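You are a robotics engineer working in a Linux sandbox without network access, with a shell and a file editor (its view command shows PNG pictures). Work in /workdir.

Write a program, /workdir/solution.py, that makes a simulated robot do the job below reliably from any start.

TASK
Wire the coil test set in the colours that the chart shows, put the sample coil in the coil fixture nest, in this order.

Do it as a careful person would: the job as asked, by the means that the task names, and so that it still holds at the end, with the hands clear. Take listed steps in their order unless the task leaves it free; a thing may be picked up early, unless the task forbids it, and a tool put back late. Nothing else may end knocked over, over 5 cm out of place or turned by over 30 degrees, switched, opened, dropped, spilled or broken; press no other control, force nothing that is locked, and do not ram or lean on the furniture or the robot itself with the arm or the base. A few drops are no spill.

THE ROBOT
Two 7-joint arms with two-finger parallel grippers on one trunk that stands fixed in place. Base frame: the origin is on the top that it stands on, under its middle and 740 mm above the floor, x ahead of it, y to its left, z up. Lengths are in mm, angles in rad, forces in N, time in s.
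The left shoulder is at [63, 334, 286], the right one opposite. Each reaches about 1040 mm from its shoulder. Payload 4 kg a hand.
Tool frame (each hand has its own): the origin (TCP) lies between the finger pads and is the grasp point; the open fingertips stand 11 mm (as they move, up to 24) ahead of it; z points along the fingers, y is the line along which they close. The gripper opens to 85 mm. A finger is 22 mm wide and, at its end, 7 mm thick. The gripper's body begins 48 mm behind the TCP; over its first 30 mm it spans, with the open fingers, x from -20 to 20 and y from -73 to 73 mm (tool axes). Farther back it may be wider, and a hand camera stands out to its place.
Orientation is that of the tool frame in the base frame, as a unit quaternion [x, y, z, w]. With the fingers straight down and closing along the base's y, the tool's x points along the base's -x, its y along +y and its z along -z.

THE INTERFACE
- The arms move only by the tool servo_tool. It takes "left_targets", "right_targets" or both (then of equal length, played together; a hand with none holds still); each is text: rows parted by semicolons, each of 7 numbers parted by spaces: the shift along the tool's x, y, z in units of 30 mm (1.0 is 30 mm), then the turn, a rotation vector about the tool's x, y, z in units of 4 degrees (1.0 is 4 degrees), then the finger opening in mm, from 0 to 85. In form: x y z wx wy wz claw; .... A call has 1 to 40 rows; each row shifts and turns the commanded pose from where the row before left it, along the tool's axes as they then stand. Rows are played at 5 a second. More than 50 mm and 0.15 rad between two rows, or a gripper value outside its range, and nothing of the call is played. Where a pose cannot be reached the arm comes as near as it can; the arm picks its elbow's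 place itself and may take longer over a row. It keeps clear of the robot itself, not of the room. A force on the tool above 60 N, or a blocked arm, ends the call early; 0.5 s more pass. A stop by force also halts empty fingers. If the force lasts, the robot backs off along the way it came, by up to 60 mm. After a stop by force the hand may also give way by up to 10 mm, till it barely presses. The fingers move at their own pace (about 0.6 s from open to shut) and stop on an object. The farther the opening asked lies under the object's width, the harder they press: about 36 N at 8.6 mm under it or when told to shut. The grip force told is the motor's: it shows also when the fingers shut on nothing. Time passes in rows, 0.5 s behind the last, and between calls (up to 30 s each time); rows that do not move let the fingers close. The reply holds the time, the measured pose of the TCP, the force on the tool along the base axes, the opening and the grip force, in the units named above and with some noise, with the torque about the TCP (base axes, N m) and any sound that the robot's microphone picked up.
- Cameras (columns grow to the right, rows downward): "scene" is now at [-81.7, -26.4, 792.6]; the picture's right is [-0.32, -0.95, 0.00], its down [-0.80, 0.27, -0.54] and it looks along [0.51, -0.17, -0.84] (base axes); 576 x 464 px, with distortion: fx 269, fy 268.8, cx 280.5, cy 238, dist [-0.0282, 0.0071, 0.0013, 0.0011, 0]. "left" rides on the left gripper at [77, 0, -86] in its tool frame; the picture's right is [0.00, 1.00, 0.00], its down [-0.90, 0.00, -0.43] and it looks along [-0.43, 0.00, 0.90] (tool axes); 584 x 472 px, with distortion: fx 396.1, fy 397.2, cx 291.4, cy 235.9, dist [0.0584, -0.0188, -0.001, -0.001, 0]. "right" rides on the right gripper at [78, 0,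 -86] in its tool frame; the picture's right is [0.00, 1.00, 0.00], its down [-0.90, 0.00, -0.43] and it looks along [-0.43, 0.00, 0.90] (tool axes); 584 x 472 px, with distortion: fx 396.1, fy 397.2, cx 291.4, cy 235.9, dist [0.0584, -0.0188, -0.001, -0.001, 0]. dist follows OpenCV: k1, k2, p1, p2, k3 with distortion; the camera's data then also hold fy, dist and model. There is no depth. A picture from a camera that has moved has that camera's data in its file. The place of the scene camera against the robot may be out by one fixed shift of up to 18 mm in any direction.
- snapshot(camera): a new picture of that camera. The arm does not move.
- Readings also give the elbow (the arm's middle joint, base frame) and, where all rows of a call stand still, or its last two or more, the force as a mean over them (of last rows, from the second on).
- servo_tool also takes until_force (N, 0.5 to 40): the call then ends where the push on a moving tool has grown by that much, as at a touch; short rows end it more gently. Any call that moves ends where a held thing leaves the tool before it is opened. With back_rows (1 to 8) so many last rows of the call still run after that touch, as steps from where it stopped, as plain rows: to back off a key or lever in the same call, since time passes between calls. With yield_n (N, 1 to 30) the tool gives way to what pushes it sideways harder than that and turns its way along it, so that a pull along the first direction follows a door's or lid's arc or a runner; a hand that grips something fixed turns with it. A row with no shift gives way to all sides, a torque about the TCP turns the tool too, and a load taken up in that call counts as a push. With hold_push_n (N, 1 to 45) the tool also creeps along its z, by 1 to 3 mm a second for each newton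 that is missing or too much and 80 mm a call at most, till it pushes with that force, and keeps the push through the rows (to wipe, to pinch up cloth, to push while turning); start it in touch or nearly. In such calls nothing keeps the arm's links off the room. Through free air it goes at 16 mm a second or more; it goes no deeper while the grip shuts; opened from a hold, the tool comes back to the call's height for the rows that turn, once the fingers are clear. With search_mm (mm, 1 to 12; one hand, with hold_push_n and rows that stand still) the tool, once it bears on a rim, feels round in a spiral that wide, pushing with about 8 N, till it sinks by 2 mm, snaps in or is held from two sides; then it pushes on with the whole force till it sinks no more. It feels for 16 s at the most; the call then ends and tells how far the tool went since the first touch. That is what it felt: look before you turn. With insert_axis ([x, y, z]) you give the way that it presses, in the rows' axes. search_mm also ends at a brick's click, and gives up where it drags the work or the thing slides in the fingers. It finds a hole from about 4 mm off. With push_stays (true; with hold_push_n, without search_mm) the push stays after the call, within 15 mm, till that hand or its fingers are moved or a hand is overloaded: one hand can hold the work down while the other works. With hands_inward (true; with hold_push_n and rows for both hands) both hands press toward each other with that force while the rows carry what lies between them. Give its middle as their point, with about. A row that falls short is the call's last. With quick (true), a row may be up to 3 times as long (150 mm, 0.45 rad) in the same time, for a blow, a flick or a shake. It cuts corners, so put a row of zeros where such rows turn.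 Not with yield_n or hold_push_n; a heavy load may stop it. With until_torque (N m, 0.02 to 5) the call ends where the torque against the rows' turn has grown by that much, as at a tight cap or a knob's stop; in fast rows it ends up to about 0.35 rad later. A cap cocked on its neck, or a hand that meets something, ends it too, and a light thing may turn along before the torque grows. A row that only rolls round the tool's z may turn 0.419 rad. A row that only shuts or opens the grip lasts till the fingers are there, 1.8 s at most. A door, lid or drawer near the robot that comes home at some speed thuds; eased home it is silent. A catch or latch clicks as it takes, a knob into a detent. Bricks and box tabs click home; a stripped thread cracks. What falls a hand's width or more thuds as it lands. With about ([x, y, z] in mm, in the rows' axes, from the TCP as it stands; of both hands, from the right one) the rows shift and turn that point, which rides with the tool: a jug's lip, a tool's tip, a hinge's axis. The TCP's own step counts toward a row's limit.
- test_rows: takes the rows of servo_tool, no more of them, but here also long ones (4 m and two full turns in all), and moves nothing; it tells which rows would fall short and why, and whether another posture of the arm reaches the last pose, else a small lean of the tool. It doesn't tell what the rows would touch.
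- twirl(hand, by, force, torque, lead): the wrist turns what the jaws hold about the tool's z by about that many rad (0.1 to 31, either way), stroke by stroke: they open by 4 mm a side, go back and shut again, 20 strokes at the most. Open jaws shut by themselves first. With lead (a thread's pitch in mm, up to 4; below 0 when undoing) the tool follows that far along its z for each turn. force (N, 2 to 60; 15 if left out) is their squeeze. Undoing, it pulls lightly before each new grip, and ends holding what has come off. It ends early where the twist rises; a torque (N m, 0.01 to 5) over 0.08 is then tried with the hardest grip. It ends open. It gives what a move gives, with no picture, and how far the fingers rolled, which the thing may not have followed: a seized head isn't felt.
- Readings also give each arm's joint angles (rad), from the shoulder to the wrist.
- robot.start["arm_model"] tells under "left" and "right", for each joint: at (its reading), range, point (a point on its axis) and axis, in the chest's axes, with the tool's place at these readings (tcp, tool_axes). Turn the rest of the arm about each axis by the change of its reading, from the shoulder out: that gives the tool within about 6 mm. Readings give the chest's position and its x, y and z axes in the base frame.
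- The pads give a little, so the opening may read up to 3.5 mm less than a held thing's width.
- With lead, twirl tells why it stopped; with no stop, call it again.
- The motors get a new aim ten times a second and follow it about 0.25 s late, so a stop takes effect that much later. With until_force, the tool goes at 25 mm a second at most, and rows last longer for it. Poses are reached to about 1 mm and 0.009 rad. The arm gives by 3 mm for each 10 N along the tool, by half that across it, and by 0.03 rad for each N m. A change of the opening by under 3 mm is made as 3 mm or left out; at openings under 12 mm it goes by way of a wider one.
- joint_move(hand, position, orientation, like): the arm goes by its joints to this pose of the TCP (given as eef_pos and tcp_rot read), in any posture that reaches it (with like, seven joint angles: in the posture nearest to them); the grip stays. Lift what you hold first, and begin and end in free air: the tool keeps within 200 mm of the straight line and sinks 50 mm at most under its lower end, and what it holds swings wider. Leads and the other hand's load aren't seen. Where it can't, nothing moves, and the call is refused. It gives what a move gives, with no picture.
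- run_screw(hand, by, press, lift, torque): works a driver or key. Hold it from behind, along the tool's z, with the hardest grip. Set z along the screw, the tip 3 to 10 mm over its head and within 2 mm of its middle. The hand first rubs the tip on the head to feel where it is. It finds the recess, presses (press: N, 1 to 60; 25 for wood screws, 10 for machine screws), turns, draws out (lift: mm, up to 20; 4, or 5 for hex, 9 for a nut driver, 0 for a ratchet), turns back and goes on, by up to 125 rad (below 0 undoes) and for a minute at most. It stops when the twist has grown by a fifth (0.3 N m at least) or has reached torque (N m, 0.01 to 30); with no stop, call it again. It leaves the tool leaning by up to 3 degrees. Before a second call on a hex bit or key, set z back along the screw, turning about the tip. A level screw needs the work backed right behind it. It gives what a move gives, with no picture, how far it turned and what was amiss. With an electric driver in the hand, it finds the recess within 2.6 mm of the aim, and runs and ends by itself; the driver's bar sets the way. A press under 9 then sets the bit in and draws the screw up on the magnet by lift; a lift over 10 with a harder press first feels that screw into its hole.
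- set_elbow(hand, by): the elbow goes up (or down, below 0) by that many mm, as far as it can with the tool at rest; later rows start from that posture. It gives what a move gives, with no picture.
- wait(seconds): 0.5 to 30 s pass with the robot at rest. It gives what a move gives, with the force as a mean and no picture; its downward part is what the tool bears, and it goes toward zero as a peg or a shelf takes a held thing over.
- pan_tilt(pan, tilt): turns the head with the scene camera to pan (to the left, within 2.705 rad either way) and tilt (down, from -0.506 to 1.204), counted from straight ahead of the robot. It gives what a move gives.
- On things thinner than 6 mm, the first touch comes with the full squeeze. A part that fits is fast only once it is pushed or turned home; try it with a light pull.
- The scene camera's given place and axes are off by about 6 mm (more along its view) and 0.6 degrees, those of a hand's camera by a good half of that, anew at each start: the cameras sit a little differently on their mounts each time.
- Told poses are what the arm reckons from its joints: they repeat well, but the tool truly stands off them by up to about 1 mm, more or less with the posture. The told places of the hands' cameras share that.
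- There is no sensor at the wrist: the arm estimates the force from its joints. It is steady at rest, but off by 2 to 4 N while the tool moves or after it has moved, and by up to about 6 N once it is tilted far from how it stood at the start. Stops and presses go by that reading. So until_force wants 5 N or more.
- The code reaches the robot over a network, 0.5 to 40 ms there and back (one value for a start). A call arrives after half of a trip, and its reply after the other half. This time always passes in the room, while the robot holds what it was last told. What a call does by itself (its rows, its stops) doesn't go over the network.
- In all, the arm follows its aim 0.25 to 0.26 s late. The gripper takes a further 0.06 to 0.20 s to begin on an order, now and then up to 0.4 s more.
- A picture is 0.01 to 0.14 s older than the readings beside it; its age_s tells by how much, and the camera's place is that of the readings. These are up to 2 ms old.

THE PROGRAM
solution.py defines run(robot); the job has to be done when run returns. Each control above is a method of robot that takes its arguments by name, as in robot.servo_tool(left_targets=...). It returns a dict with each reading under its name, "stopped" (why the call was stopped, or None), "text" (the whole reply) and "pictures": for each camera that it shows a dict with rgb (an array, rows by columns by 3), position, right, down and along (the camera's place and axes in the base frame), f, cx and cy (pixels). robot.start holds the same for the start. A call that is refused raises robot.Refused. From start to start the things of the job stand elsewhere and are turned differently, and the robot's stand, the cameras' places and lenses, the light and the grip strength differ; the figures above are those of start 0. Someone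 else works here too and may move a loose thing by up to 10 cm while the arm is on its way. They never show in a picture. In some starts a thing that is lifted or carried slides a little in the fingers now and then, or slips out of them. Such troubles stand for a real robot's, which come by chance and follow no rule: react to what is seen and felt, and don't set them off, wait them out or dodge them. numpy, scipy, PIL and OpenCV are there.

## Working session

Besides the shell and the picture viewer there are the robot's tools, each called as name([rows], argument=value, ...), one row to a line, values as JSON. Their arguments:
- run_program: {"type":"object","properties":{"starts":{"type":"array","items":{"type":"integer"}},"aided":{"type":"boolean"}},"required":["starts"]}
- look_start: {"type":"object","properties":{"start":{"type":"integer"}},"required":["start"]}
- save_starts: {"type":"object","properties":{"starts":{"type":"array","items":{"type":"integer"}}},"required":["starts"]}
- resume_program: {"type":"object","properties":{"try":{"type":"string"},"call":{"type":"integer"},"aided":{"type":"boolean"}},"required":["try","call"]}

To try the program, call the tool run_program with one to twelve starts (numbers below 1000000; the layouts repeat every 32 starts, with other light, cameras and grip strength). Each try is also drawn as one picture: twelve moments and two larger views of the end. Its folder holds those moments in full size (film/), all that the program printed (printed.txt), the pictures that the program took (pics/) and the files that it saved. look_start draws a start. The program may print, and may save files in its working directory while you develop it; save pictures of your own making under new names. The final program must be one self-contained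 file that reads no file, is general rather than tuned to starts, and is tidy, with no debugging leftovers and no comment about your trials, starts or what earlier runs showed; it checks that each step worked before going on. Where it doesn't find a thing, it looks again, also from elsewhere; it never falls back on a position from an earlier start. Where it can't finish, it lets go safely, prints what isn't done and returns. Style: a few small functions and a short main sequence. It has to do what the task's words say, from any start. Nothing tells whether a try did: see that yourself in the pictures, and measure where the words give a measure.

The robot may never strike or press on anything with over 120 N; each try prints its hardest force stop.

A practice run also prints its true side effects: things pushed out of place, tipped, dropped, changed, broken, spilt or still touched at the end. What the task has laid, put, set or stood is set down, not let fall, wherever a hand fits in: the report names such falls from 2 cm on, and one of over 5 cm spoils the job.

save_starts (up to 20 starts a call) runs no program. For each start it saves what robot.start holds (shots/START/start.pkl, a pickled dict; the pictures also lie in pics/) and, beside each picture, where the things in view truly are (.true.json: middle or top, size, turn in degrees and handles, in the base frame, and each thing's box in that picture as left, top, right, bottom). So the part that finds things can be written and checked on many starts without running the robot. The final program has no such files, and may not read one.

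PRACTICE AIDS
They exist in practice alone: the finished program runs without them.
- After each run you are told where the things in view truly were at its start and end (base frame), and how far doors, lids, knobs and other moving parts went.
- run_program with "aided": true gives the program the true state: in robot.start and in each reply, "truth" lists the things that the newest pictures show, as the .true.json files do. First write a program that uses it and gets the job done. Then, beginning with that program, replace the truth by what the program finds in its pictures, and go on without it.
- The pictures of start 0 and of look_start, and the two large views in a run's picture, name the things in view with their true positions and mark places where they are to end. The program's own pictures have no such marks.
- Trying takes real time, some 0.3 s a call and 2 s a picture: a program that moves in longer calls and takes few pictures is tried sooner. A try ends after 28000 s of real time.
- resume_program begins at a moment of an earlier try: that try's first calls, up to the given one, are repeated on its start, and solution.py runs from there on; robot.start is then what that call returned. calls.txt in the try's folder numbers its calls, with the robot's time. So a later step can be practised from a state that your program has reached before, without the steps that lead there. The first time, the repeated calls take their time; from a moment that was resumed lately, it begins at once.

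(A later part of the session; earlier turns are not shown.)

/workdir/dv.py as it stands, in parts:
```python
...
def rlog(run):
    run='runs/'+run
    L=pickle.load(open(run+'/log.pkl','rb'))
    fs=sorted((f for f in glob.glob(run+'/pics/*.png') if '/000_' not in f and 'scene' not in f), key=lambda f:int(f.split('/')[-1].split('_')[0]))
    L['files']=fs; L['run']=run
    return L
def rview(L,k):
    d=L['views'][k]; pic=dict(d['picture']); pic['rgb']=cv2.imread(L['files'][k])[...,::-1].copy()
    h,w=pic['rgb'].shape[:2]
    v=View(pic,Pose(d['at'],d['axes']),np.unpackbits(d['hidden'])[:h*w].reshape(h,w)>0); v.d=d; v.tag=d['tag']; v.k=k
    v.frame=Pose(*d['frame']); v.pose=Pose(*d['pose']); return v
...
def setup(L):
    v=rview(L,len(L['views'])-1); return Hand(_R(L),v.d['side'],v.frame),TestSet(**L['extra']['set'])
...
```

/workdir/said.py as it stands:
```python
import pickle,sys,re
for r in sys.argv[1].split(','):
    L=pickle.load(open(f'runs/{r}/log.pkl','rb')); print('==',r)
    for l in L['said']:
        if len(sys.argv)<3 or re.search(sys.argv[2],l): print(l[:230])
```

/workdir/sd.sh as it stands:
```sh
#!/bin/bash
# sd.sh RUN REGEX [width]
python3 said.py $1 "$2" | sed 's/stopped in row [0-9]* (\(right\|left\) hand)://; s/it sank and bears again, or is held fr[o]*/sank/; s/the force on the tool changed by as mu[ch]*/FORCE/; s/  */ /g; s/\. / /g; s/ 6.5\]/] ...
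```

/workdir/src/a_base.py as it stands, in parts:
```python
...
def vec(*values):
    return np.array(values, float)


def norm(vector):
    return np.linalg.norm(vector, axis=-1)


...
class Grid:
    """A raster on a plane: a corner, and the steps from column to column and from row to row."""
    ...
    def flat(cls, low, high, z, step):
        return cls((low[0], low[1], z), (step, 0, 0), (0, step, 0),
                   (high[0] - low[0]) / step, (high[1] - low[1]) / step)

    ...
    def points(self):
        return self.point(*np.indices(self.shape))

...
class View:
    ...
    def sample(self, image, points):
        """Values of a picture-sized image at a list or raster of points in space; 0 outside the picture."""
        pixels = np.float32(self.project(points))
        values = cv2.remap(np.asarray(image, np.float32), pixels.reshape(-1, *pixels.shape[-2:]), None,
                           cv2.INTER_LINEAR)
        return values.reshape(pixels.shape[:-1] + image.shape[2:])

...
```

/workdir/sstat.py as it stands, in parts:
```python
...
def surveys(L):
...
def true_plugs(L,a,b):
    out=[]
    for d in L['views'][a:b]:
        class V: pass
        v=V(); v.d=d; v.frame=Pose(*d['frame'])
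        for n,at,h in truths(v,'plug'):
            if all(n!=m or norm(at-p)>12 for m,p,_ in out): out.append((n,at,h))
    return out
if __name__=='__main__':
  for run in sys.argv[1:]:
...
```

run_program(starts=[66,42,45,46,48,50,52,53,54,55,56,58], aided=true)

```text
start 66: the program ran to its end; ended at 1467 s after 649 calls; force stops 0; side effects: none; picture: runs/017_start66/film.png
truly, at the start (base frame, mm): red lead middle [495.0, -336.0, 2.0]; red plug middle [229.0, -353.0, 7.0], turned 94.0 degrees; red plug middle [762.0, -320.0, 7.0], turned -87.0 degrees; black lead middle [548.0, -186.0, 3.0]; black plug middle [282.0, -199.0, 7.0], turned 91.0 degrees; black plug middle [814.0, -167.0, 7.0], turned -87.0 degrees; yellow lead middle [545.0, -257.0, 2.0]; yellow plug middle [278.0, -268.0, 7.0], turned 92.0 degrees; yellow plug middle [812.0, -247.0, 7.0], turned -88.0 degrees; green lead middle [514.0, -128.0, 2.0]; green plug middle [248.0, -122.0, 7.0], turned 89.0 degrees; green plug middle [781.0, -134.0, 7.0], turned -91.0 degrees; blue lead middle [428.0, -187.0, 4.0]; blue plug middle [161.0, -192.0, 7.0], turned 91.0 degrees; blue plug middle [692.0, -206.0, 7.0], turned -103.0 degrees; sample coil middle [1000.0, -73.0, 21.0], turned 154.0 degrees
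truly, at the end (base frame, mm): red lead middle [252.0, -253.0, 12.0]; red plug middle [205.0, -113.0, 30.0], turned 0.0 degrees; red plug middle [315.0, -113.0, 30.0], turned 0.0 degrees; black lead middle [352.0, -199.0, 11.0]; black plug middle [155.0, -113.0, 30.0], turned 1.0 degrees; black plug middle [461.0, -113.0, 30.0], turned 0.0 degrees; yellow lead middle [425.0, -237.0, 12.0]; yellow plug middle [365.0, -113.0, 30.0], turned 0.0 degrees; yellow plug middle [507.0, -113.0, 30.0], turned 0.0 degrees; green lead middle [550.0, -191.0, 20.0]; green plug middle [553.0, -113.0, 30.0], turned -52.0 degrees; green plug middle [695.0, -114.0, 30.0], turned -1.0 degrees; blue lead middle [607.0, -211.0, 12.0]; blue plug middle [599.0, -113.0, 30.0], turned 0.0 degrees; blue plug middle [745.0, -113.0, 30.0], turned 0.0 degrees; sample coil middle [530.0, -47.0, 83.0], turned 179.0 degrees
The test set is wired and the coil is in its nest.

start 42: the program ran to its end; ended at 1335 s after 551 calls; force stops 0; side effects: kelvin red lead a on the floor; kelvin red lead b on the floor; picture: runs/017_start42/film.png
truly, at the start (base frame, mm): red lead middle [371.0, -289.0, 3.0]; red plug middle [106.0, -265.0, 7.0], turned 85.0 degrees; red plug middle [634.0, -333.0, 7.0], turned -105.0 degrees; black lead middle [481.0, -307.0, 2.0]; black plug middle [214.0, -307.0, 7.0], turned 90.0 degrees; black plug middle [748.0, -307.0, 7.0], turned -90.0 degrees; yellow lead middle [555.0, -272.0, 2.0]; yellow plug middle [288.0, -266.0, 7.0], turned 89.0 degrees; yellow plug middle [822.0, -278.0, 7.0], turned -91.0 degrees; green lead middle [391.0, -158.0, 2.0]; green plug middle [125.0, -170.0, 7.0], turned 93.0 degrees; green plug middle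 [658.0, -147.0, 7.0], turned -87.0 degrees; blue lead middle [516.0, -174.0, 2.0]; blue plug middle [250.0, -200.0, 7.0], turned 95.0 degrees; blue plug middle [782.0, -149.0, 7.0], turned -85.0 degrees; sample coil middle [852.0, -224.0, 21.0], turned -165.0 degrees
truly, at the end (base frame, mm): red lead middle [238.0, -331.0, -737.0]; red plug middle [183.0, -522.0, -732.0], turned 165.0 degrees; red plug middle [272.0, -403.0, -733.0], turned 140.0 degrees; black lead middle [326.0, -233.0, 13.0]; black plug middle [155.0, -113.0, 30.0], turned 2.0 degrees; black plug middle [461.0, -113.0, 30.0], turned 0.0 degrees; yellow lead middle [465.0, -238.0, 12.0]; yellow plug middle [365.0, -114.0, 30.0], turned 0.0 degrees; yellow plug middle [507.0, -113.0, 30.0], turned 0.0 degrees; green lead middle [601.0, -245.0, 8.0]; green plug middle [553.0, -113.0, 30.0], turned 0.0 degrees; green plug middle [695.0, -113.0, 30.0], turned 0.0 degrees; blue lead middle [652.0, -248.0, 13.0]; blue plug middle [599.0, -113.0, 30.0], turned 0.0 degrees; blue plug middle [745.0, -113.0, 30.0], turned 0.0 degrees; sample coil middle [852.0, -224.0, 21.0], turned -165.0 degrees
Not done: 2 plugs aren't in their sockets, nor is the coil in its nest

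start 45: the program ran to its end; ended at 993 s after 467 calls; force stops 0; side effects: none; picture: runs/017_start45/film.png
truly, at the start (base frame, mm): red lead middle [568.0, -311.0, 3.0]; red plug middle [302.0, -326.0, 7.0], turned 92.0 degrees; red plug middle [835.0, -296.0, 7.0], turned -87.0 degrees; black lead middle [482.0, -307.0, 2.0]; black plug middle [217.0, -310.0, 7.0], turned 95.0 degrees; black plug middle [748.0, -314.0, 7.0], turned -87.0 degrees; yellow lead middle [506.0, -254.0, 2.0]; yellow plug middle [239.0, -254.0, 7.0], turned 91.0 degrees; yellow plug middle [773.0, -249.0, 7.0], turned -89.0 degrees; green lead middle [567.0, -210.0, 2.0]; green plug middle [316.0, -192.0, 7.0], turned 66.0 degrees; green plug middle [822.0, -171.0, 7.0], turned -97.0 degrees; blue lead middle [450.0, -184.0, 3.0]; blue plug middle [186.0, -153.0, 7.0], turned 85.0 degrees; blue plug middle [714.0, -222.0, 7.0], turned -94.0 degrees; sample coil middle [862.0, -105.0, 21.0], turned -4.0 degrees
truly, at the end (base frame, mm): red lead middle [282.0, -223.0, 17.0]; red plug middle [205.0, -113.0, 30.0], turned 0.0 degrees; red plug middle [315.0, -113.0, 30.0], turned 177.0 degrees; black lead middle [296.0, -233.0, 14.0]; black plug middle [155.0, -113.0, 30.0], turned 0.0 degrees; black plug middle [461.0, -113.0, 30.0], turned 0.0 degrees; yellow lead middle [440.0, -250.0, 10.0]; yellow plug middle [365.0, -113.0, 30.0], turned 0.0 degrees; yellow plug middle [507.0, -113.0, 30.0], turned 0.0 degrees; green lead middle [624.0, -232.0, 11.0]; green plug middle [553.0, -113.0, 30.0], turned 0.0 degrees; blue lead middle [642.0, -248.0, 11.0]; blue plug middle [599.0, -113.0, 30.0], turned 0.0 degrees; blue plug middle [745.0, -113.0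, 30.0], turned 0.0 degrees; sample coil middle [530.0, -46.0, 83.0], turned -4.0 degrees; coil fixture nest top [530.0, -45.0, 62.0], turned 0.0 degrees
The test set is wired and the coil is in its nest.

start 46: the program ran to its end; ended at 1039 s after 485 calls; force stops 0; side effects: none; picture: runs/017_start46/film.png
truly, at the start (base frame, mm): red lead middle [374.0, -273.0, 3.0]; red plug middle [110.0, -237.0, 7.0], turned 81.0 degrees; red plug middle [629.0, -344.0, 7.0], turned -113.0 degrees; black lead middle [538.0, -314.0, 3.0]; black plug middle [274.0, -291.0, 7.0], turned 80.0 degrees; black plug middle [804.0, -316.0, 7.0], turned -93.0 degrees; yellow lead middle [475.0, -294.0, 3.0]; yellow plug middle [214.0, -342.0, 7.0], turned 96.0 degrees; yellow plug middle [728.0, -212.0, 7.0], turned -64.0 degrees; green lead middle [581.0, -240.0, 2.0]; green plug middle [317.0, -205.0, 7.0], turned 82.0 degrees; green plug middle [846.0, -275.0, 7.0], turned -97.0 degrees; blue lead middle [451.0, -174.0, 2.0]; blue plug middle [184.0, -184.0, 7.0], turned 92.0 degrees; blue plug middle [718.0, -165.0, 7.0], turned -88.0 degrees; sample coil middle [882.0, -149.0, 21.0], turned 139.0 degrees
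truly, at the end (base frame, mm): red lead middle [266.0, -251.0, 13.0]; red plug middle [205.0, -113.0, 30.0], turned 0.0 degrees; red plug middle [315.0, -113.0, 30.0], turned 0.0 degrees; black lead middle [317.0, -234.0, 11.0]; black plug middle [155.0, -113.0, 30.0], turned 0.0 degrees; black plug middle [461.0, -114.0, 30.0], turned 0.0 degrees; yellow lead middle [425.0, -245.0, 15.0]; yellow plug middle [365.0, -113.0, 30.0], turned 0.0 degrees; yellow plug middle [507.0, -113.0, 30.0], turned 0.0 degrees; green lead middle [559.0, -218.0, 15.0]; green plug middle [553.0, -113.0, 30.0], turned 0.0 degrees; green plug middle [695.0, -113.0, 30.0], turned 0.0 degrees; blue lead middle [655.0, -239.0, 13.0]; blue plug middle [599.0, -113.0, 30.0], turned 0.0 degrees; blue plug middle [745.0, -113.0, 30.0], turned 0.0 degrees; sample coil middle [529.0, -46.0, 83.0], turned 180.0 degrees
The test set is wired and the coil is in its nest.

start 48: the program ran to its end; ended at 1431 s after 630 calls; force stops 0; side effects: none; picture: runs/017_start48/film.png
truly, at the start (base frame, mm): red lead middle [548.0, -349.0, 2.0]; red plug middle [281.0, -351.0, 7.0], turned 90.0 degrees; red plug middle [815.0, -347.0, 7.0], turned -90.0 degrees; black lead middle [394.0, -268.0, 2.0]; black plug middle [134.0, -238.0, 7.0], turned 94.0 degrees; black plug middle [654.0, -305.0, 7.0], turned -89.0 degrees; yellow lead middle [495.0, -257.0, 3.0]; yellow plug middle [230.0, -261.0, 7.0], turned 96.0 degrees; yellow plug middle [759.0, -284.0, 7.0], turned -92.0 degrees; green lead middle [553.0, -208.0, 2.0]; green plug middle [287.0, -222.0, 7.0], turned 91.0 degrees; green plug middle [820.0, -193.0, 7.0], turned -87.0 degrees; blue lead middle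 [601.0, -126.0, 2.0]; blue plug middle [336.0, -161.0, 7.0], turned 98.0 degrees; blue plug middle [865.0, -89.0, 7.0], turned -78.0 degrees; sample coil middle [857.0, -260.0, 21.0], turned 90.0 degrees
truly, at the end (base frame, mm): red lead middle [273.0, -254.0, 11.0]; red plug middle [205.0, -113.0, 30.0], turned 0.0 degrees; red plug middle [315.0, -113.0, 30.0], turned 0.0 degrees; black lead middle [311.0, -235.0, 13.0]; black plug middle [155.0, -113.0, 30.0], turned 0.0 degrees; black plug middle [461.0, -113.0, 30.0], turned 0.0 degrees; yellow lead middle [447.0, -250.0, 12.0]; yellow plug middle [365.0, -113.0, 30.0], turned 0.0 degrees; yellow plug middle [507.0, -113.0, 30.0], turned 0.0 degrees; green lead middle [627.0, -251.0, 12.0]; green plug middle [553.0, -113.0, 30.0], turned 0.0 degrees; blue lead middle [647.0, -247.0, 13.0]; blue plug middle [599.0, -113.0, 30.0], turned 0.0 degrees; blue plug middle [745.0, -113.0, 30.0], turned 0.0 degrees; sample coil middle [530.0, -43.0, 83.0], turned 91.0 degrees; coil fixture nest top [530.0, -45.0, 62.0], turned 0.0 degrees
The test set is wired and the coil is in its nest.

start 50: the program ran to its end; ended at 1183 s after 536 calls; force stops 0; side effects: none; picture: runs/017_start50/film.png
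truly, at the start (base frame, mm): red lead middle [575.0, -350.0, 2.0]; red plug middle [308.0, -344.0, 7.0], turned 89.0 degrees; red plug middle [842.0, -355.0, 7.0], turned -91.0 degrees; black lead middle [449.0, -304.0, 2.0]; black plug middle [182.0, -302.0, 7.0], turned 90.0 degrees; black plug middle [716.0, -306.0, 7.0], turned -90.0 degrees; yellow lead middle [408.0, -144.0, 2.0]; yellow plug middle [141.0, -140.0, 7.0], turned 89.0 degrees; yellow plug middle [675.0, -148.0, 7.0], turned -91.0 degrees; green lead middle [571.0, -170.0, 3.0]; green plug middle [307.0, -206.0, 7.0], turned 100.0 degrees; green plug middle [836.0, -145.0, 7.0], turned -83.0 degrees; blue lead middle [484.0, -193.0, 2.0]; blue plug middle [219.0, -176.0, 7.0], turned 88.0 degrees; blue plug middle [747.0, -197.0, 7.0], turned -80.0 degrees; sample coil middle [978.0, -52.0, 21.0], turned 20.0 degrees
truly, at the end (base frame, mm): red lead middle [256.0, -253.0, 13.0]; red plug middle [205.0, -114.0, 30.0], turned 0.0 degrees; red plug middle [315.0, -113.0, 30.0], turned 0.0 degrees; black lead middle [306.0, -234.0, 12.0]; black plug middle [155.0, -113.0, 30.0], turned 0.0 degrees; black plug middle [461.0, -113.0, 30.0], turned 0.0 degrees; yellow lead middle [495.0, -183.0, 14.0]; yellow plug middle [365.0, -113.0, 30.0], turned 72.0 degrees; yellow plug middle [507.0, -113.0, 30.0], turned 0.0 degrees; green lead middle [618.0, -249.0, 13.0]; green plug middle [553.0, -113.0, 30.0], turned 0.0 degrees; green plug middle [695.0, -113.0, 30.0], turned 0.0 degrees; blue lead middle [654.0, -248.0, 11.0]; blue plug middle [599.0, -113.0, 30.0], turned 0.0 degrees; blue plug middle [745.0, -113.0, 30.0], turned 0.0 degrees; sample coil middle [978.0, -52.0, 21.0], turned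 20.0 degrees
Not done: the coil isn't in its nest

start 52: the program ran to its end; ended at 1399 s after 644 calls; force stops 0; side effects: none; picture: runs/017_start52/film.png
truly, at the start (base frame, mm): red lead middle [576.0, -238.0, 3.0]; red plug middle [321.0, -161.0, 7.0], turned 77.0 degrees; red plug middle [834.0, -297.0, 7.0], turned -91.0 degrees; black lead middle [380.0, -237.0, 2.0]; black plug middle [116.0, -253.0, 7.0], turned 92.0 degrees; black plug middle [642.0, -208.0, 7.0], turned -95.0 degrees; yellow lead middle [493.0, -307.0, 2.0]; yellow plug middle [226.0, -308.0, 7.0], turned 90.0 degrees; yellow plug middle [760.0, -306.0, 7.0], turned -90.0 degrees; green lead middle [494.0, -269.0, 3.0]; green plug middle [227.0, -260.0, 7.0], turned 89.0 degrees; green plug middle [760.0, -262.0, 7.0], turned -88.0 degrees; blue lead middle [512.0, -198.0, 2.0]; blue plug middle [246.0, -212.0, 7.0], turned 91.0 degrees; blue plug middle [779.0, -184.0, 7.0], turned -87.0 degrees; sample coil middle [855.0, -91.0, 21.0], turned 33.0 degrees
truly, at the end (base frame, mm): red lead middle [349.0, -229.0, 23.0]; red plug middle [206.0, -163.0, 30.0], turned -178.0 degrees; red plug middle [315.0, -163.0, 30.0], turned 0.0 degrees; black lead middle [347.0, -239.0, 14.0]; black plug middle [155.0, -163.0, 30.0], turned 180.0 degrees; black plug middle [461.0, -163.0, 30.0], turned 0.0 degrees; yellow lead middle [428.0, -242.0, 15.0]; yellow plug middle [365.0, -163.0, 30.0], turned 0.0 degrees; yellow plug middle [507.0, -163.0, 30.0], turned 0.0 degrees; green lead middle [578.0, -284.0, 13.0]; green plug middle [553.0, -163.0, 30.0], turned 0.0 degrees; green plug middle [695.0, -163.0, 30.0], turned 0.0 degrees; blue lead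 middle [578.0, -229.0, 17.0]; blue plug middle [599.0, -163.0, 30.0], turned 0.0 degrees; sample coil middle [528.0, -94.0, 83.0], turned 0.0 degrees; coil fixture nest top [530.0, -95.0, 62.0], turned 0.0 degrees
The test set is wired and the coil is in its nest.

start 53: the program ran to its end; ended at 1597 s after 621 calls; force stops 0; side effects: none; picture: runs/017_start53/film.png
truly, at the start (base frame, mm): red lead middle [455.0, -380.0, 2.0]; red plug middle [188.0, -384.0, 7.0], turned 91.0 degrees; red plug middle [722.0, -376.0, 7.0], turned -89.0 degrees; black lead middle [474.0, -342.0, 3.0]; black plug middle [210.0, -331.0, 7.0], turned 92.0 degrees; black plug middle [738.0, -324.0, 7.0], turned -84.0 degrees; yellow lead middle [471.0, -298.0, 2.0]; yellow plug middle [207.0, -300.0, 7.0], turned 79.0 degrees; yellow plug middle [735.0, -301.0, 7.0], turned -95.0 degrees; green lead middle [550.0, -324.0, 3.0]; green plug middle [286.0, -283.0, 7.0], turned 83.0 degrees; green plug middle [814.0, -363.0, 7.0], turned -99.0 degrees; blue lead middle [449.0, -238.0, 2.0]; blue plug middle [182.0, -234.0, 7.0], turned 89.0 degrees; blue plug middle [716.0, -244.0, 7.0], turned -91.0 degrees; sample coil middle [826.0, -152.0, 21.0], turned -162.0 degrees
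truly, at the end (base frame, mm): red lead middle [245.0, -302.0, 15.0]; red plug middle [205.0, -163.0, 30.0], turned 0.0 degrees; red plug middle [315.0, -163.0, 30.0], turned 0.0 degrees; black lead middle [308.0, -285.0, 13.0]; black plug middle [155.0, -163.0, 30.0], turned 0.0 degrees; black plug middle [461.0, -163.0, 30.0], turned 0.0 degrees; yellow lead middle [431.0, -300.0, 10.0]; yellow plug middle [365.0, -163.0, 30.0], turned 0.0 degrees; yellow plug middle [507.0, -163.0, 30.0], turned 0.0 degrees; green lead middle [590.0, -293.0, 11.0]; green plug middle [553.0, -163.0, 30.0], turned 0.0 degrees; blue lead middle [617.0, -277.0, 12.0]; blue plug middle [599.0, -163.0, 30.0], turned 0.0 degrees; blue plug middle [745.0, -163.0, 30.0], turned 0.0 degrees; sample coil middle [530.0, -95.0, 83.0], turned 178.0 degrees; coil fixture nest top [530.0, -95.0, 62.0], turned 0.0 degrees
The test set is wired and the coil is in its nest.

start 54: the program ran to its end; ended at 1311 s after 598 calls; force stops 0; side effects: none; picture: runs/017_start54/film.png
truly, at the start (base frame, mm): red lead middle [549.0, -320.0, 2.0]; red plug middle [282.0, -339.0, 7.0], turned 94.0 degrees; red plug middle [815.0, -301.0, 7.0], turned -86.0 degrees; black lead middle [463.0, -285.0, 2.0]; black plug middle [196.0, -291.0, 7.0], turned 91.0 degrees; black plug middle [730.0, -280.0, 7.0], turned -89.0 degrees; yellow lead middle [466.0, -248.0, 2.0]; yellow plug middle [199.0, -253.0, 7.0], turned 91.0 degrees; yellow plug middle [733.0, -244.0, 7.0], turned -89.0 degrees; green lead middle [392.0, -150.0, 2.0]; green plug middle [126.0, -159.0, 7.0], turned 92.0 degrees; green plug middle [659.0, -140.0, 7.0], turned -88.0 degrees; blue lead middle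 [516.0, -186.0, 2.0]; blue plug middle [249.0, -177.0, 7.0], turned 88.0 degrees; blue plug middle [783.0, -196.0, 7.0], turned -92.0 degrees; sample coil middle [859.0, -117.0, 21.0], turned -87.0 degrees
truly, at the end (base frame, mm): red lead middle [258.0, -251.0, 11.0]; red plug middle [205.0, -113.0, 29.0], turned 2.0 degrees; red plug middle [315.0, -113.0, 30.0], turned 0.0 degrees; black lead middle [306.0, -235.0, 16.0]; black plug middle [155.0, -113.0, 30.0], turned 0.0 degrees; black plug middle [461.0, -113.0, 30.0], turned 0.0 degrees; yellow lead middle [425.0, -251.0, 12.0]; yellow plug middle [365.0, -113.0, 30.0], turned 0.0 degrees; yellow plug middle [507.0, -113.0, 30.0], turned 0.0 degrees; green lead middle [594.0, -242.0, 10.0]; green plug middle [553.0, -113.0, 30.0], turned 0.0 degrees; green plug middle [695.0, -113.0, 30.0], turned 0.0 degrees; blue lead middle [643.0, -243.0, 14.0]; blue plug middle [599.0, -113.0, 30.0], turned 0.0 degrees; blue plug middle [745.0, -113.0, 30.0], turned 0.0 degrees; sample coil middle [530.0, -45.0, 83.0], turned -90.0 degrees
The test set is wired and the coil is in its nest.

start 55: the program ran to its end; ended at 1050 s after 496 calls; force stops 0; side effects: none; picture: runs/017_start55/film.png
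truly, at the start (base frame, mm): red lead middle [413.0, -354.0, 2.0]; red plug middle [146.0, -355.0, 7.0], turned 90.0 degrees; red plug middle [680.0, -353.0, 7.0], turned -90.0 degrees; black lead middle [432.0, -311.0, 2.0]; black plug middle [165.0, -322.0, 7.0], turned 92.0 degrees; black plug middle [699.0, -301.0, 7.0], turned -88.0 degrees; yellow lead middle [542.0, -282.0, 2.0]; yellow plug middle [275.0, -271.0, 7.0], turned 88.0 degrees; yellow plug middle [809.0, -293.0, 7.0], turned -92.0 degrees; green lead middle [426.0, -230.0, 2.0]; green plug middle [159.0, -230.0, 7.0], turned 90.0 degrees; green plug middle [693.0, -230.0, 7.0], turned -90.0 degrees; blue lead middle [475.0, -179.0, 2.0]; blue plug middle [208.0, -186.0, 7.0], turned 92.0 degrees; blue plug middle [741.0, -172.0, 7.0], turned -88.0 degrees; sample coil middle [855.0, -225.0, 21.0], turned -14.0 degrees
truly, at the end (base frame, mm): red lead middle [249.0, -254.0, 13.0]; red plug middle [205.0, -113.0, 30.0], turned 0.0 degrees; red plug middle [315.0, -114.0, 30.0], turned 0.0 degrees; black lead middle [306.0, -234.0, 13.0]; black plug middle [155.0, -113.0, 30.0], turned 0.0 degrees; black plug middle [461.0, -113.0, 30.0], turned 0.0 degrees; yellow lead middle [437.0, -252.0, 11.0]; yellow plug middle [365.0, -113.0, 30.0], turned 0.0 degrees; yellow plug middle [507.0, -113.0, 30.0], turned 0.0 degrees; green lead middle [618.0, -253.0, 13.0]; green plug middle [553.0, -113.0, 30.0], turned 0.0 degrees; green plug middle [695.0, -113.0, 30.0], turned 0.0 degrees; blue lead middle [649.0, -248.0, 11.0]; blue plug middle [599.0, -113.0, 30.0], turned 0.0 degrees; blue plug middle [745.0, -113.0, 30.0], turned 0.0 degrees; sample coil middle [530.0, -45.0, 83.0], turned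 1.0 degrees
The test set is wired and the coil is in its nest.

start 56: the program ran to its end; ended at 948 s after 431 calls; force stops 0; side effects: none; picture: runs/017_start56/film.png
truly, at the start (base frame, mm): red lead middle [440.0, -342.0, 2.0]; red plug middle [173.0, -352.0, 7.0], turned 92.0 degrees; red plug middle [707.0, -332.0, 7.0], turned -88.0 degrees; black lead middle [444.0, -299.0, 2.0]; black plug middle [177.0, -297.0, 7.0], turned 90.0 degrees; black plug middle [711.0, -301.0, 7.0], turned -90.0 degrees; yellow lead middle [492.0, -260.0, 2.0]; yellow plug middle [225.0, -252.0, 7.0], turned 88.0 degrees; yellow plug middle [759.0, -268.0, 7.0], turned -92.0 degrees; green lead middle [575.0, -205.0, 2.0]; green plug middle [313.0, -154.0, 7.0], turned 79.0 degrees; green plug middle [837.0, -257.0, 7.0], turned -101.0 degrees; blue lead middle [464.0, -145.0, 2.0]; blue plug middle [197.0, -139.0, 7.0], turned 89.0 degrees; blue plug middle [731.0, -151.0, 7.0], turned -91.0 degrees; sample coil middle [912.0, -276.0, 21.0], turned 109.0 degrees
truly, at the end (base frame, mm): red lead middle [245.0, -250.0, 15.0]; red plug middle [205.0, -113.0, 30.0], turned 0.0 degrees; red plug middle [315.0, -113.0, 30.0], turned 0.0 degrees; black lead middle [312.0, -235.0, 14.0]; black plug middle [155.0, -113.0, 30.0], turned 1.0 degrees; black plug middle [461.0, -113.0, 30.0], turned 0.0 degrees; yellow lead middle [388.0, -233.0, 13.0]; yellow plug middle [365.0, -113.0, 30.0], turned 0.0 degrees; yellow plug middle [507.0, -113.0, 30.0], turned 0.0 degrees; green lead middle [611.0, -250.0, 13.0]; green plug middle [553.0, -113.0, 30.0], turned 0.0 degrees; blue lead middle [654.0, -248.0, 12.0]; blue plug middle [599.0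, -113.0, 30.0], turned 0.0 degrees; blue plug middle [745.0, -113.0, 30.0], turned 0.0 degrees; sample coil middle [530.0, -43.0, 83.0], turned 90.0 degrees; coil fixture nest top [530.0, -45.0, 62.0], turned 0.0 degrees
The test set is wired and the coil is in its nest.

start 58: the program ran to its end; ended at 1130 s after 530 calls; force stops 0; side effects: none; picture: runs/017_start58/film.png
truly, at the start (base frame, mm): red lead middle [471.0, -332.0, 2.0]; red plug middle [204.0, -316.0, 7.0], turned 87.0 degrees; red plug middle [738.0, -348.0, 7.0], turned -93.0 degrees; black lead middle [429.0, -186.0, 6.0]; black plug middle [170.0, -183.0, 7.0], turned 10.0 degrees; black plug middle [689.0, -169.0, 7.0], turned 77.0 degrees; yellow lead middle [572.0, -288.0, 2.0]; yellow plug middle [306.0, -268.0, 7.0], turned 91.0 degrees; yellow plug middle [837.0, -320.0, 7.0], turned -97.0 degrees; green lead middle [537.0, -190.0, 3.0]; green plug middle [279.0, -254.0, 7.0], turned 101.0 degrees; green plug middle [796.0, -138.0, 7.0], turned -88.0 degrees; blue lead middle [518.0, -228.0, 5.0]; blue plug middle [289.0, -127.0, 7.0], turned 44.0 degrees; blue plug middle [732.0, -159.0, 7.0], turned -33.0 degrees; sample coil middle [880.0, -148.0, 21.0], turned 79.0 degrees
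truly, at the end (base frame, mm): red lead middle [304.0, -254.0, 14.0]; red plug middle [255.0, -113.0, 30.0], turned 0.0 degrees; red plug middle [365.0, -113.0, 30.0], turned 0.0 degrees; black lead middle [379.0, -225.0, 10.0]; black plug middle [205.0, -114.0, 30.0], turned 0.0 degrees; black plug middle [511.0, -113.0, 30.0], turned 161.0 degrees; yellow lead middle [532.0, -217.0, 14.0]; yellow plug middle [415.0, -113.0, 30.0], turned 0.0 degrees; yellow plug middle [557.0, -114.0, 31.0], turned -88.0 degrees; green lead middle [623.0, -211.0, 12.0]; green plug middle [603.0, -114.0, 30.0], turned 0.0 degrees; blue lead middle [707.0, -247.0, 15.0]; blue plug middle [649.0, -113.0, 30.0], turned -48.0 degrees; blue plug middle [795.0, -113.0, 30.0], turned 0.0 degrees; sample coil middle [579.0, -47.0, 83.0], turned 91.0 degrees; coil fixture nest top [580.0, -45.0, 62.0], turned 0.0 degrees
The test set is wired and the coil is in its nest.
```

```bash
cd /workdir; ./sd.sh 017_start50 "coil l|coil \[[0-9-].*(|placed|no grip|lowered|coil .*None" 200 | tail -14;  ./sd.sh 017_start42 "job|tug|survey|carried|laid|shift|rake|draw|grip" 190 | head -44
```

```text
== 017_start50
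== 017_start42
v14 survey loose yel(-238,-166) red(-418,-166) blu(-275,-100) blu(248,-50) gre(127,-47) gre(-400,-70) red(105,-233) bla(-310,-206) yel(288,-178) bla(218,-206) | in | coil [ 324 -122 0.] [t74
v14 job 9 blue[248.5 -50] h5 r0 s1.82 0.42 False
v16 carried True [234.5 -60.9 88 ] [t97 #49 w13.2 F[1, 1, 1] ]
v20 survey loose yel(-236,-166) blu(-233,-100) red(-418,-166) yel(290,-179) red(105,-233) bla(-310,-206) gre(-401,-70) gre(126,-46) bla(216,-206) | in 9 | coil [ 324 -122 0.] [t128 #69 w85.3
v20 job 7 blue[-233 -100] h169 r0 s2.06 0.15 False
v22 carried True [-149.3 -99.5 88 ] [t172 #82 w12.8 F[0, 0, -1] ]
v26 survey loose yel(-235,-166) red(-418,-166) yel(290,-178) red(103,-236) gre(-400,-70) gre(126,-46) bla(-310,-206) bla(216,-206) | in 79 | coil [ 324 -124 0.] [t204 #102 w85.3 F[1, 1, 0] ]
v26 job 8 green[126.5 -46] h0 r0 s1.59 0.42 False
v28 carried True [134.1 -56.4 88 ] [t230 #113 w13.2 F[1, 1, 1] ]
v32 survey loose yel(-235,-166) red(-418,-166) gre(-283,-72) yel(289,-178) red(103,-236) bla(-310,-206) bla(217,-205) | in 789 | coil [ 324 -122 0.] [t260 #132 w85.3 F[1, 1, -1] ]
v32 job 6 green[-283.5 -72.5] h169 r0 s1.72 0.22 False
v34 carried True [-198.9 -80 88 ] [t305 #145 w13.2 F[0, 1, 0] ]
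v38 survey loose yel(-232,-168) red(-418,-166) yel(288,-178) red(101,-235) bla(-309,-206) bla(216,-206) | in 6789 | coil [ 324 -122 0.] [t334 #163 w85.3 F[1, 1, 0] ]
v38 job 5 yellow[ 288.5 -178] h0 r0 s1.73 0.00 False
v40 carried True [ 207.2 -155.6 88 ] [t372 #174 w13.2 F[1, 0, 1] ]
v44 survey loose yel(-265,-162) red(-419,-164) bla(-310,-205) red(103,-238) bla(218,-207) | in 56789 | coil [ 324 -124 0.] [t403 #193 w85.3 F[0, 1, 0] ]
v44 job 3 yellow[-265.5 -162] h169 r0 s2.06 2.27 False
v46 carried True [-234.1 -144 88 ] [t445 #206 w13.2 F[1, 1, 1] ]
v50 survey loose red(-419,-166) red(103,-238) bla(-310,-206) bla(216,-207) | in 356789 | coil [ 324 -124 0.] [t468 #221 w85.3 F[2, 2, 0] ]
v50 job 0 black[-310.5 -206.5] h185 r0 s1.65 1.86 True
v52 carried True [-415.3 -119.1 104.7] [t515 #234 w13.2 F[0, 0, 0] ]
v56 survey loose red(-430,-164) red(89,-249) bla(70,-228) | in 0356789 | coil [ 324 -124 0.] [t541 #250 w85.3 F[-1, 1, 0] ]
v56 job 4 black[ 70.5 -228] h14 r0 s1.12 inf False
v56 shift black 23 [ 70.5 -228 0 ]
v56 tug None
v56 rake None
v59 survey loose red(-431,-164) red(89,-249) bla(69,-231) | in 0356789 | coil [ 324 -124 0.] [t553 #257 w85.3 F[1, 0, 0] ]
v59 job 4 black[ 69 -231] h350 r0 s1.57 4.57 False
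v61 draw clear 4
v61 carried True [ -4.3 -192.3 88 ] [t593 #271 w13.2 F[0, 2, 0] ]
v65 survey loose red(72,-276) red(-438,-162) | in 03456789 | coil [ 324 -124 0.] [t622 #289 w85.3 F[0, 0, 0] ]
v65 job 1 red[-438 -162.5] h180 r0 s1.92 inf True
v65 shift red 105 [-438 -162.5 0 ]
v65 tug [array([-381 , -164.6, 25.9]), array([-381 , -164.6, 45.9]), array([-232.8, -104.3, 45.9]), array([-232.8, -104.3, 33.9])]
v75 survey loose | in 03456789 | coil [ 324 -124 0.] [t696 #320 w85.3 F[0, 1, 0] ]
v75 job 1 None inf False
v75 shift red 1 [0 0 0.]
v75 tug None
v75 rake None
v85 survey loose | in 03456789 | coil [ 324 -124 0.] [t755 #341 w85.3 F[0, 1, 0] ]
v85 job 1 None inf False
v85 shift red 1 [0 0 0.]
v85 tug NoneTraceback (most recent call last):
  File "/workdir/said.py", line 5, in <module>
    if len(sys.argv)<3 or re.search(sys.argv[2],l): print(l[:230])
                          ~~~~~~~~~^^^^^^^^^^^^^^^
    return _compile(pattern, flags).search(string)
           ~~~~~~~~^^^^^^^^^^^^^^^^
    p = _compiler.compile(pattern, flags)
    p = _parser.parse(p, flags)
    p = _parse_sub(source, state, flags & SRE_FLAG_VERBOSE, 0)
    itemsappend(_parse(source, state, verbose, nested + 1,
                ~~~~~~^^^^^^^^^^^^^^^^^^^^^^^^^^^^^^^^^^^^
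                       not nested and not items))
                       ^^^^^^^^^^^^^^^^^^^^^^^^^
    raise source.error("missing ), unterminated subpattern",
                       source.tell() - start)
re.PatternError: missing ), unterminated subpattern at position 22
```

```bash
cd /workdir && python3 said.py 017_start50 "." | tail -8 | cut -c1-200; cat > t.py <<'E'
from sstat import *
def top(L,ks,scale=0.6):
    H,T=setup(L); G=Grid.flat((-620,-380),(620,100),2,1/scale); pts=G.points(); out=np.zeros(G.shape+(3,)); w=np.zeros(G.shape)
    for k in ks:
        v=rview(L,k); s=v.sample(v.free,pts)>0.99; d=s/(1+norm(pts-v.camera.at*(1,1,0))/50)**8
        out+=v.sample(v.rgb,pts)*d[...,None]; w+=d
    im=np.uint8(np.clip(1.4*out/np.maximum(w,1e-30)[...,None],0,255))[::-1,:,::-1].copy()
    for y in (-280,-230): cv2.line(im,(0,int((100-y)*scale)),(30,int((100-y)*scale)),(255,0,255),1)
    cv2.putText(im,'%s v%d'%(L['run'][5:],ks[0]),(3,15),0,.5,(255,255,255)); return im
if __name__=='__main__':
    L=rlog('017_start42')
    ims=[top(L,range(a,b)) for a,b,_,_ in surveys(L) if b in(50,56,65,75)]
    for r in ('017_start52','017_start53','017_start58','017_start66'):
        L=rlog(r); a,b,_,_=next(surveys(L)); ims.append(top(L,range(a,b)))
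    cv2.imwrite('v/a.png',np.hstack([np.vstack(ims[:4]),np.vstack(ims[4:])]))
E
cp t.py top.py; python3 t.py
```

```text
v115 gaps [0.0, 1.0, 0.0, 0.0, 0.0, 1.0, 0.0, 0.0, 0.0, 0.0]
v115 coil likeness []
v118 coil likeness []
v123 coil likeness []
v128 coil likeness []
v133 coil likeness []
v138 coil likeness []
v143 coil likeness []
```

View /workdir/v/a.png

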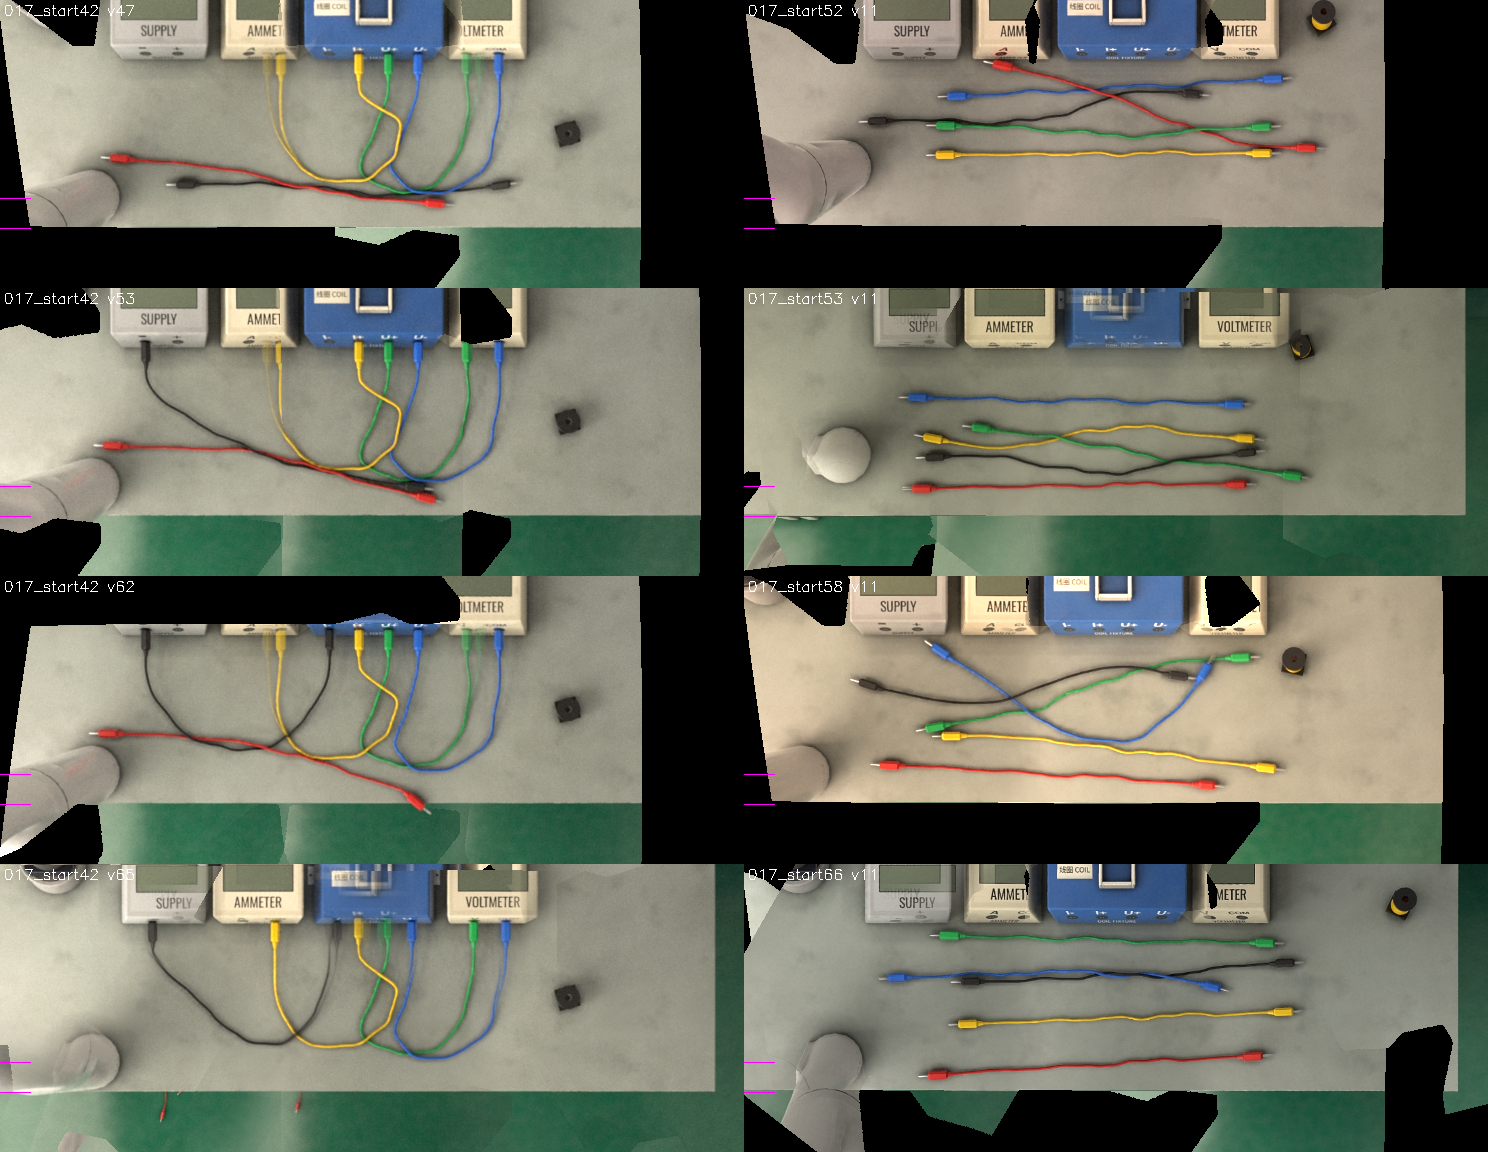

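```bash
cd /workdir && cat > t.py <<'E'
from sstat import *
for run in [r.split('/')[1] for p in ('014','015','017') for r in sorted(glob.glob('runs/%s*/log.pkl'%p))]:
    L=rlog(run); S=list(surveys(L)); low=[]
    for a,b,loose,used in S:
        tp=[t for t in true_plugs(L,a,b) if t[1][2]<24]
        if tp: low.append(min((round(t[1][1]),t[0][:3]) for t in tp))
    print(run[4:],'lowest',min(low),'first',low[0],'surveys',len(S))
    col=None
    for l in L['said']:
        m=re.match(r'v(\d+) (shift|tug) (red|yellow|green|blue|black)',l)
        if m: col=m[3]
        m=re.match(r'v(\d+) tug .*array',l)
        if m:
            P=[vec(*map(float,x.split(','))) for x in re.findall(r'array\(\[(.*?)\]\)',l)]; e=int(m[1])
            i=max(j for j,s in enumerate(S) if s[1]<=e)
            if i+1>=len(S): continue
            A,B=([t[1] for t in true_plugs(L,*S[j][:2]) if t[0].startswith(col)] for j in (i,i+1))
            if len(A)<2: continue
            A.sort(key=lambda p:norm(p-P[0])); far=A[1]
            if far[2]>24: continue
            slack=norm((far-P[0])[:2])-norm((far-P[-1])[:2])
            B.sort(key=lambda p:norm(p-P[-1]))
            print('    v%d'%e,col,'near',A[0][:2].round(),'shift',(P[-1]-P[0])[:2].round(),'slack',round(slack),'far',far[:2].round(),'moved',(B[-1]-far).round() if len(B)>1 else None)
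E
python3 t.py | sed 's/\. / /g; s/\.\]/]/g; s/  */ /g'
```

```text
start0 lowest (-222, 'red') first (-222, 'red') surveys 15
start12 lowest (-251, 'red') first (-242, 'red') surveys 13Traceback (most recent call last):
  File "/workdir/t.py", line 17, in <module>
    A,B=([t[1] for t in true_plugs(L,*S[j][:2]) if t[0].startswith(col)] for j in (i,i+1))
    ^^^
  File "/workdir/t.py", line 17, in <genexpr>
    A,B=([t[1] for t in true_plugs(L,*S[j][:2]) if t[0].startswith(col)] for j in (i,i+1))
                                                   ~~~~~~~~~~~~~~~^^^^^
TypeError: startswith first arg must be str or a tuple of str, not NoneType
```

```bash
cd /workdir && sed -i "s/for p in ('014','015','017')/for p in ('015','017')/" t.py && python3 t.py | sed 's/\. / /g; s/\.\]/]/g; s/  */ /g'
```

```text
start33 lowest (-253, 'bla') first (-248, 'bla') surveys 16
 v53 blue near [177 -40] shift [-66 -61] slack 65 far [-304 -100] moved [-21 10 0]
start34 lowest (-252, 'red') first (-252, 'red') surveys 17
 v81 black near [-123 -172] shift [ 80 -42] slack 59 far [365 -39] moved [36 22 0]
start35 lowest (-242, 'red') first (-242, 'red') surveys 14
start36 lowest (-249, 'red') first (-209, 'red') surveys 22
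 v48 yellow near [-167 -17] shift [-25 -54] slack -46 far [131 -36] moved [-46 8 -2]
 v103 black near [313 -69] shift [120 8] slack -117 far [-207 -27] moved [116 -43 0]
 v130 red near [-439 -186] shift [90 -2] slack 89 far [ 85 -242] moved [78 -7 0]
start37 lowest (-275, 'red') first (-253, 'red') surveys 18
start38 lowest (-253, 'red') first (-253, 'red') surveys 12
start39 lowest (-246, 'red') first (-246, 'red') surveys 26
 v90 black near [-381 -187] shift [84 33] slack 81 far [ 137 -185] moved [ 36 -18 0]
start41 lowest (-238, 'yel') first (-238, 'yel') surveys 27
 v90 black near [-416 -145] shift [116 -32] slack 105 far [104 -54] moved [71 6 0]
 v93 black near [-307 -183] shift [23 87] slack 37 far [175 -47] moved [40 -4 0]
start43 lowest (-237, 'red') first (-237, 'red') surveys 14
start47 lowest (-331, 'bla') first (-245, 'red') surveys 21
 v65 black near [-443 -41] shift [129 -94] slack 156 far [ 37 -242] moved [-160 -89 -252]
 v75 black near [-300 -117] shift [ 46 -39] slack 57 far [-115 -310] moved [ -3 3 -55]
 v138 black near [-222 -286] shift [ 97 128] slack -142 far [-197 -317] moved [-174 301 185]
start51 lowest (-248, 'red') first (-245, 'red') surveys 19
 v77 red near [-399 -164] shift [60 -7] slack 60 far [ 118 -248] moved [36 1 0]
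start62 lowest (-260, 'bla') first (-223, 'bla') surveys 14
start42 lowest (-419, 'red') first (-232, 'red') surveys 22
 v65 red near [-439 -163] shift [148 60] slack 117 far [ 71 -273] moved [-415 -145 -739]
start45 lowest (-238, 'bla') first (-226, 'red') surveys 13
start46 lowest (-264, 'red') first (-243, 'red') surveys 14
 v65 red near [-431 -136] shift [150 55] slack 122 far [ 82 -249] moved [ 54 -15 0]
start48 lowest (-251, 'red') first (-251, 'red') surveys 15
 v104 black near [-402 -132] shift [119 -12] slack 119 far [ 109 -231] moved [0 0 0]
 v114 black near [-306 -101] shift [59 8] slack 60 far [ 109 -231] moved [0 0 0]
 v124 black near [-299 -129] shift [86 28] slack 79 far [ 109 -231] moved [0 0 0]
start50 lowest (-255, 'red') first (-255, 'red') surveys 12
start52 lowest (-212, 'red') first (-159, 'yel') surveys 21
 v53 black near [-396 -104] shift [60 0] slack 60 far [131 -77] moved [21 5 0]
 v71 red near [-187 -17] shift [ 52 -31] slack 55 far [ 312 -151] moved [ 8 -0 0]
start53 lowest (-234, 'red') first (-234, 'red') surveys 14
start54 lowest (-259, 'bla') first (-239, 'red') surveys 21
 v83 black near [-365 -127] shift [81 39] slack 83 far [ 38 -244] moved [ 25 -15 1]
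start55 lowest (-255, 'red') first (-255, 'red') surveys 13
start56 lowest (-252, 'red') first (-252, 'red') surveys 12
start58 lowest (-249, 'red') first (-247, 'red') surveys 16
 v38 green near [209 -38] shift [-57 -20] slack 60 far [-302 -153] moved [-48 -8 0]
start66 lowest (-252, 'red') first (-252, 'red') surveys 18
```

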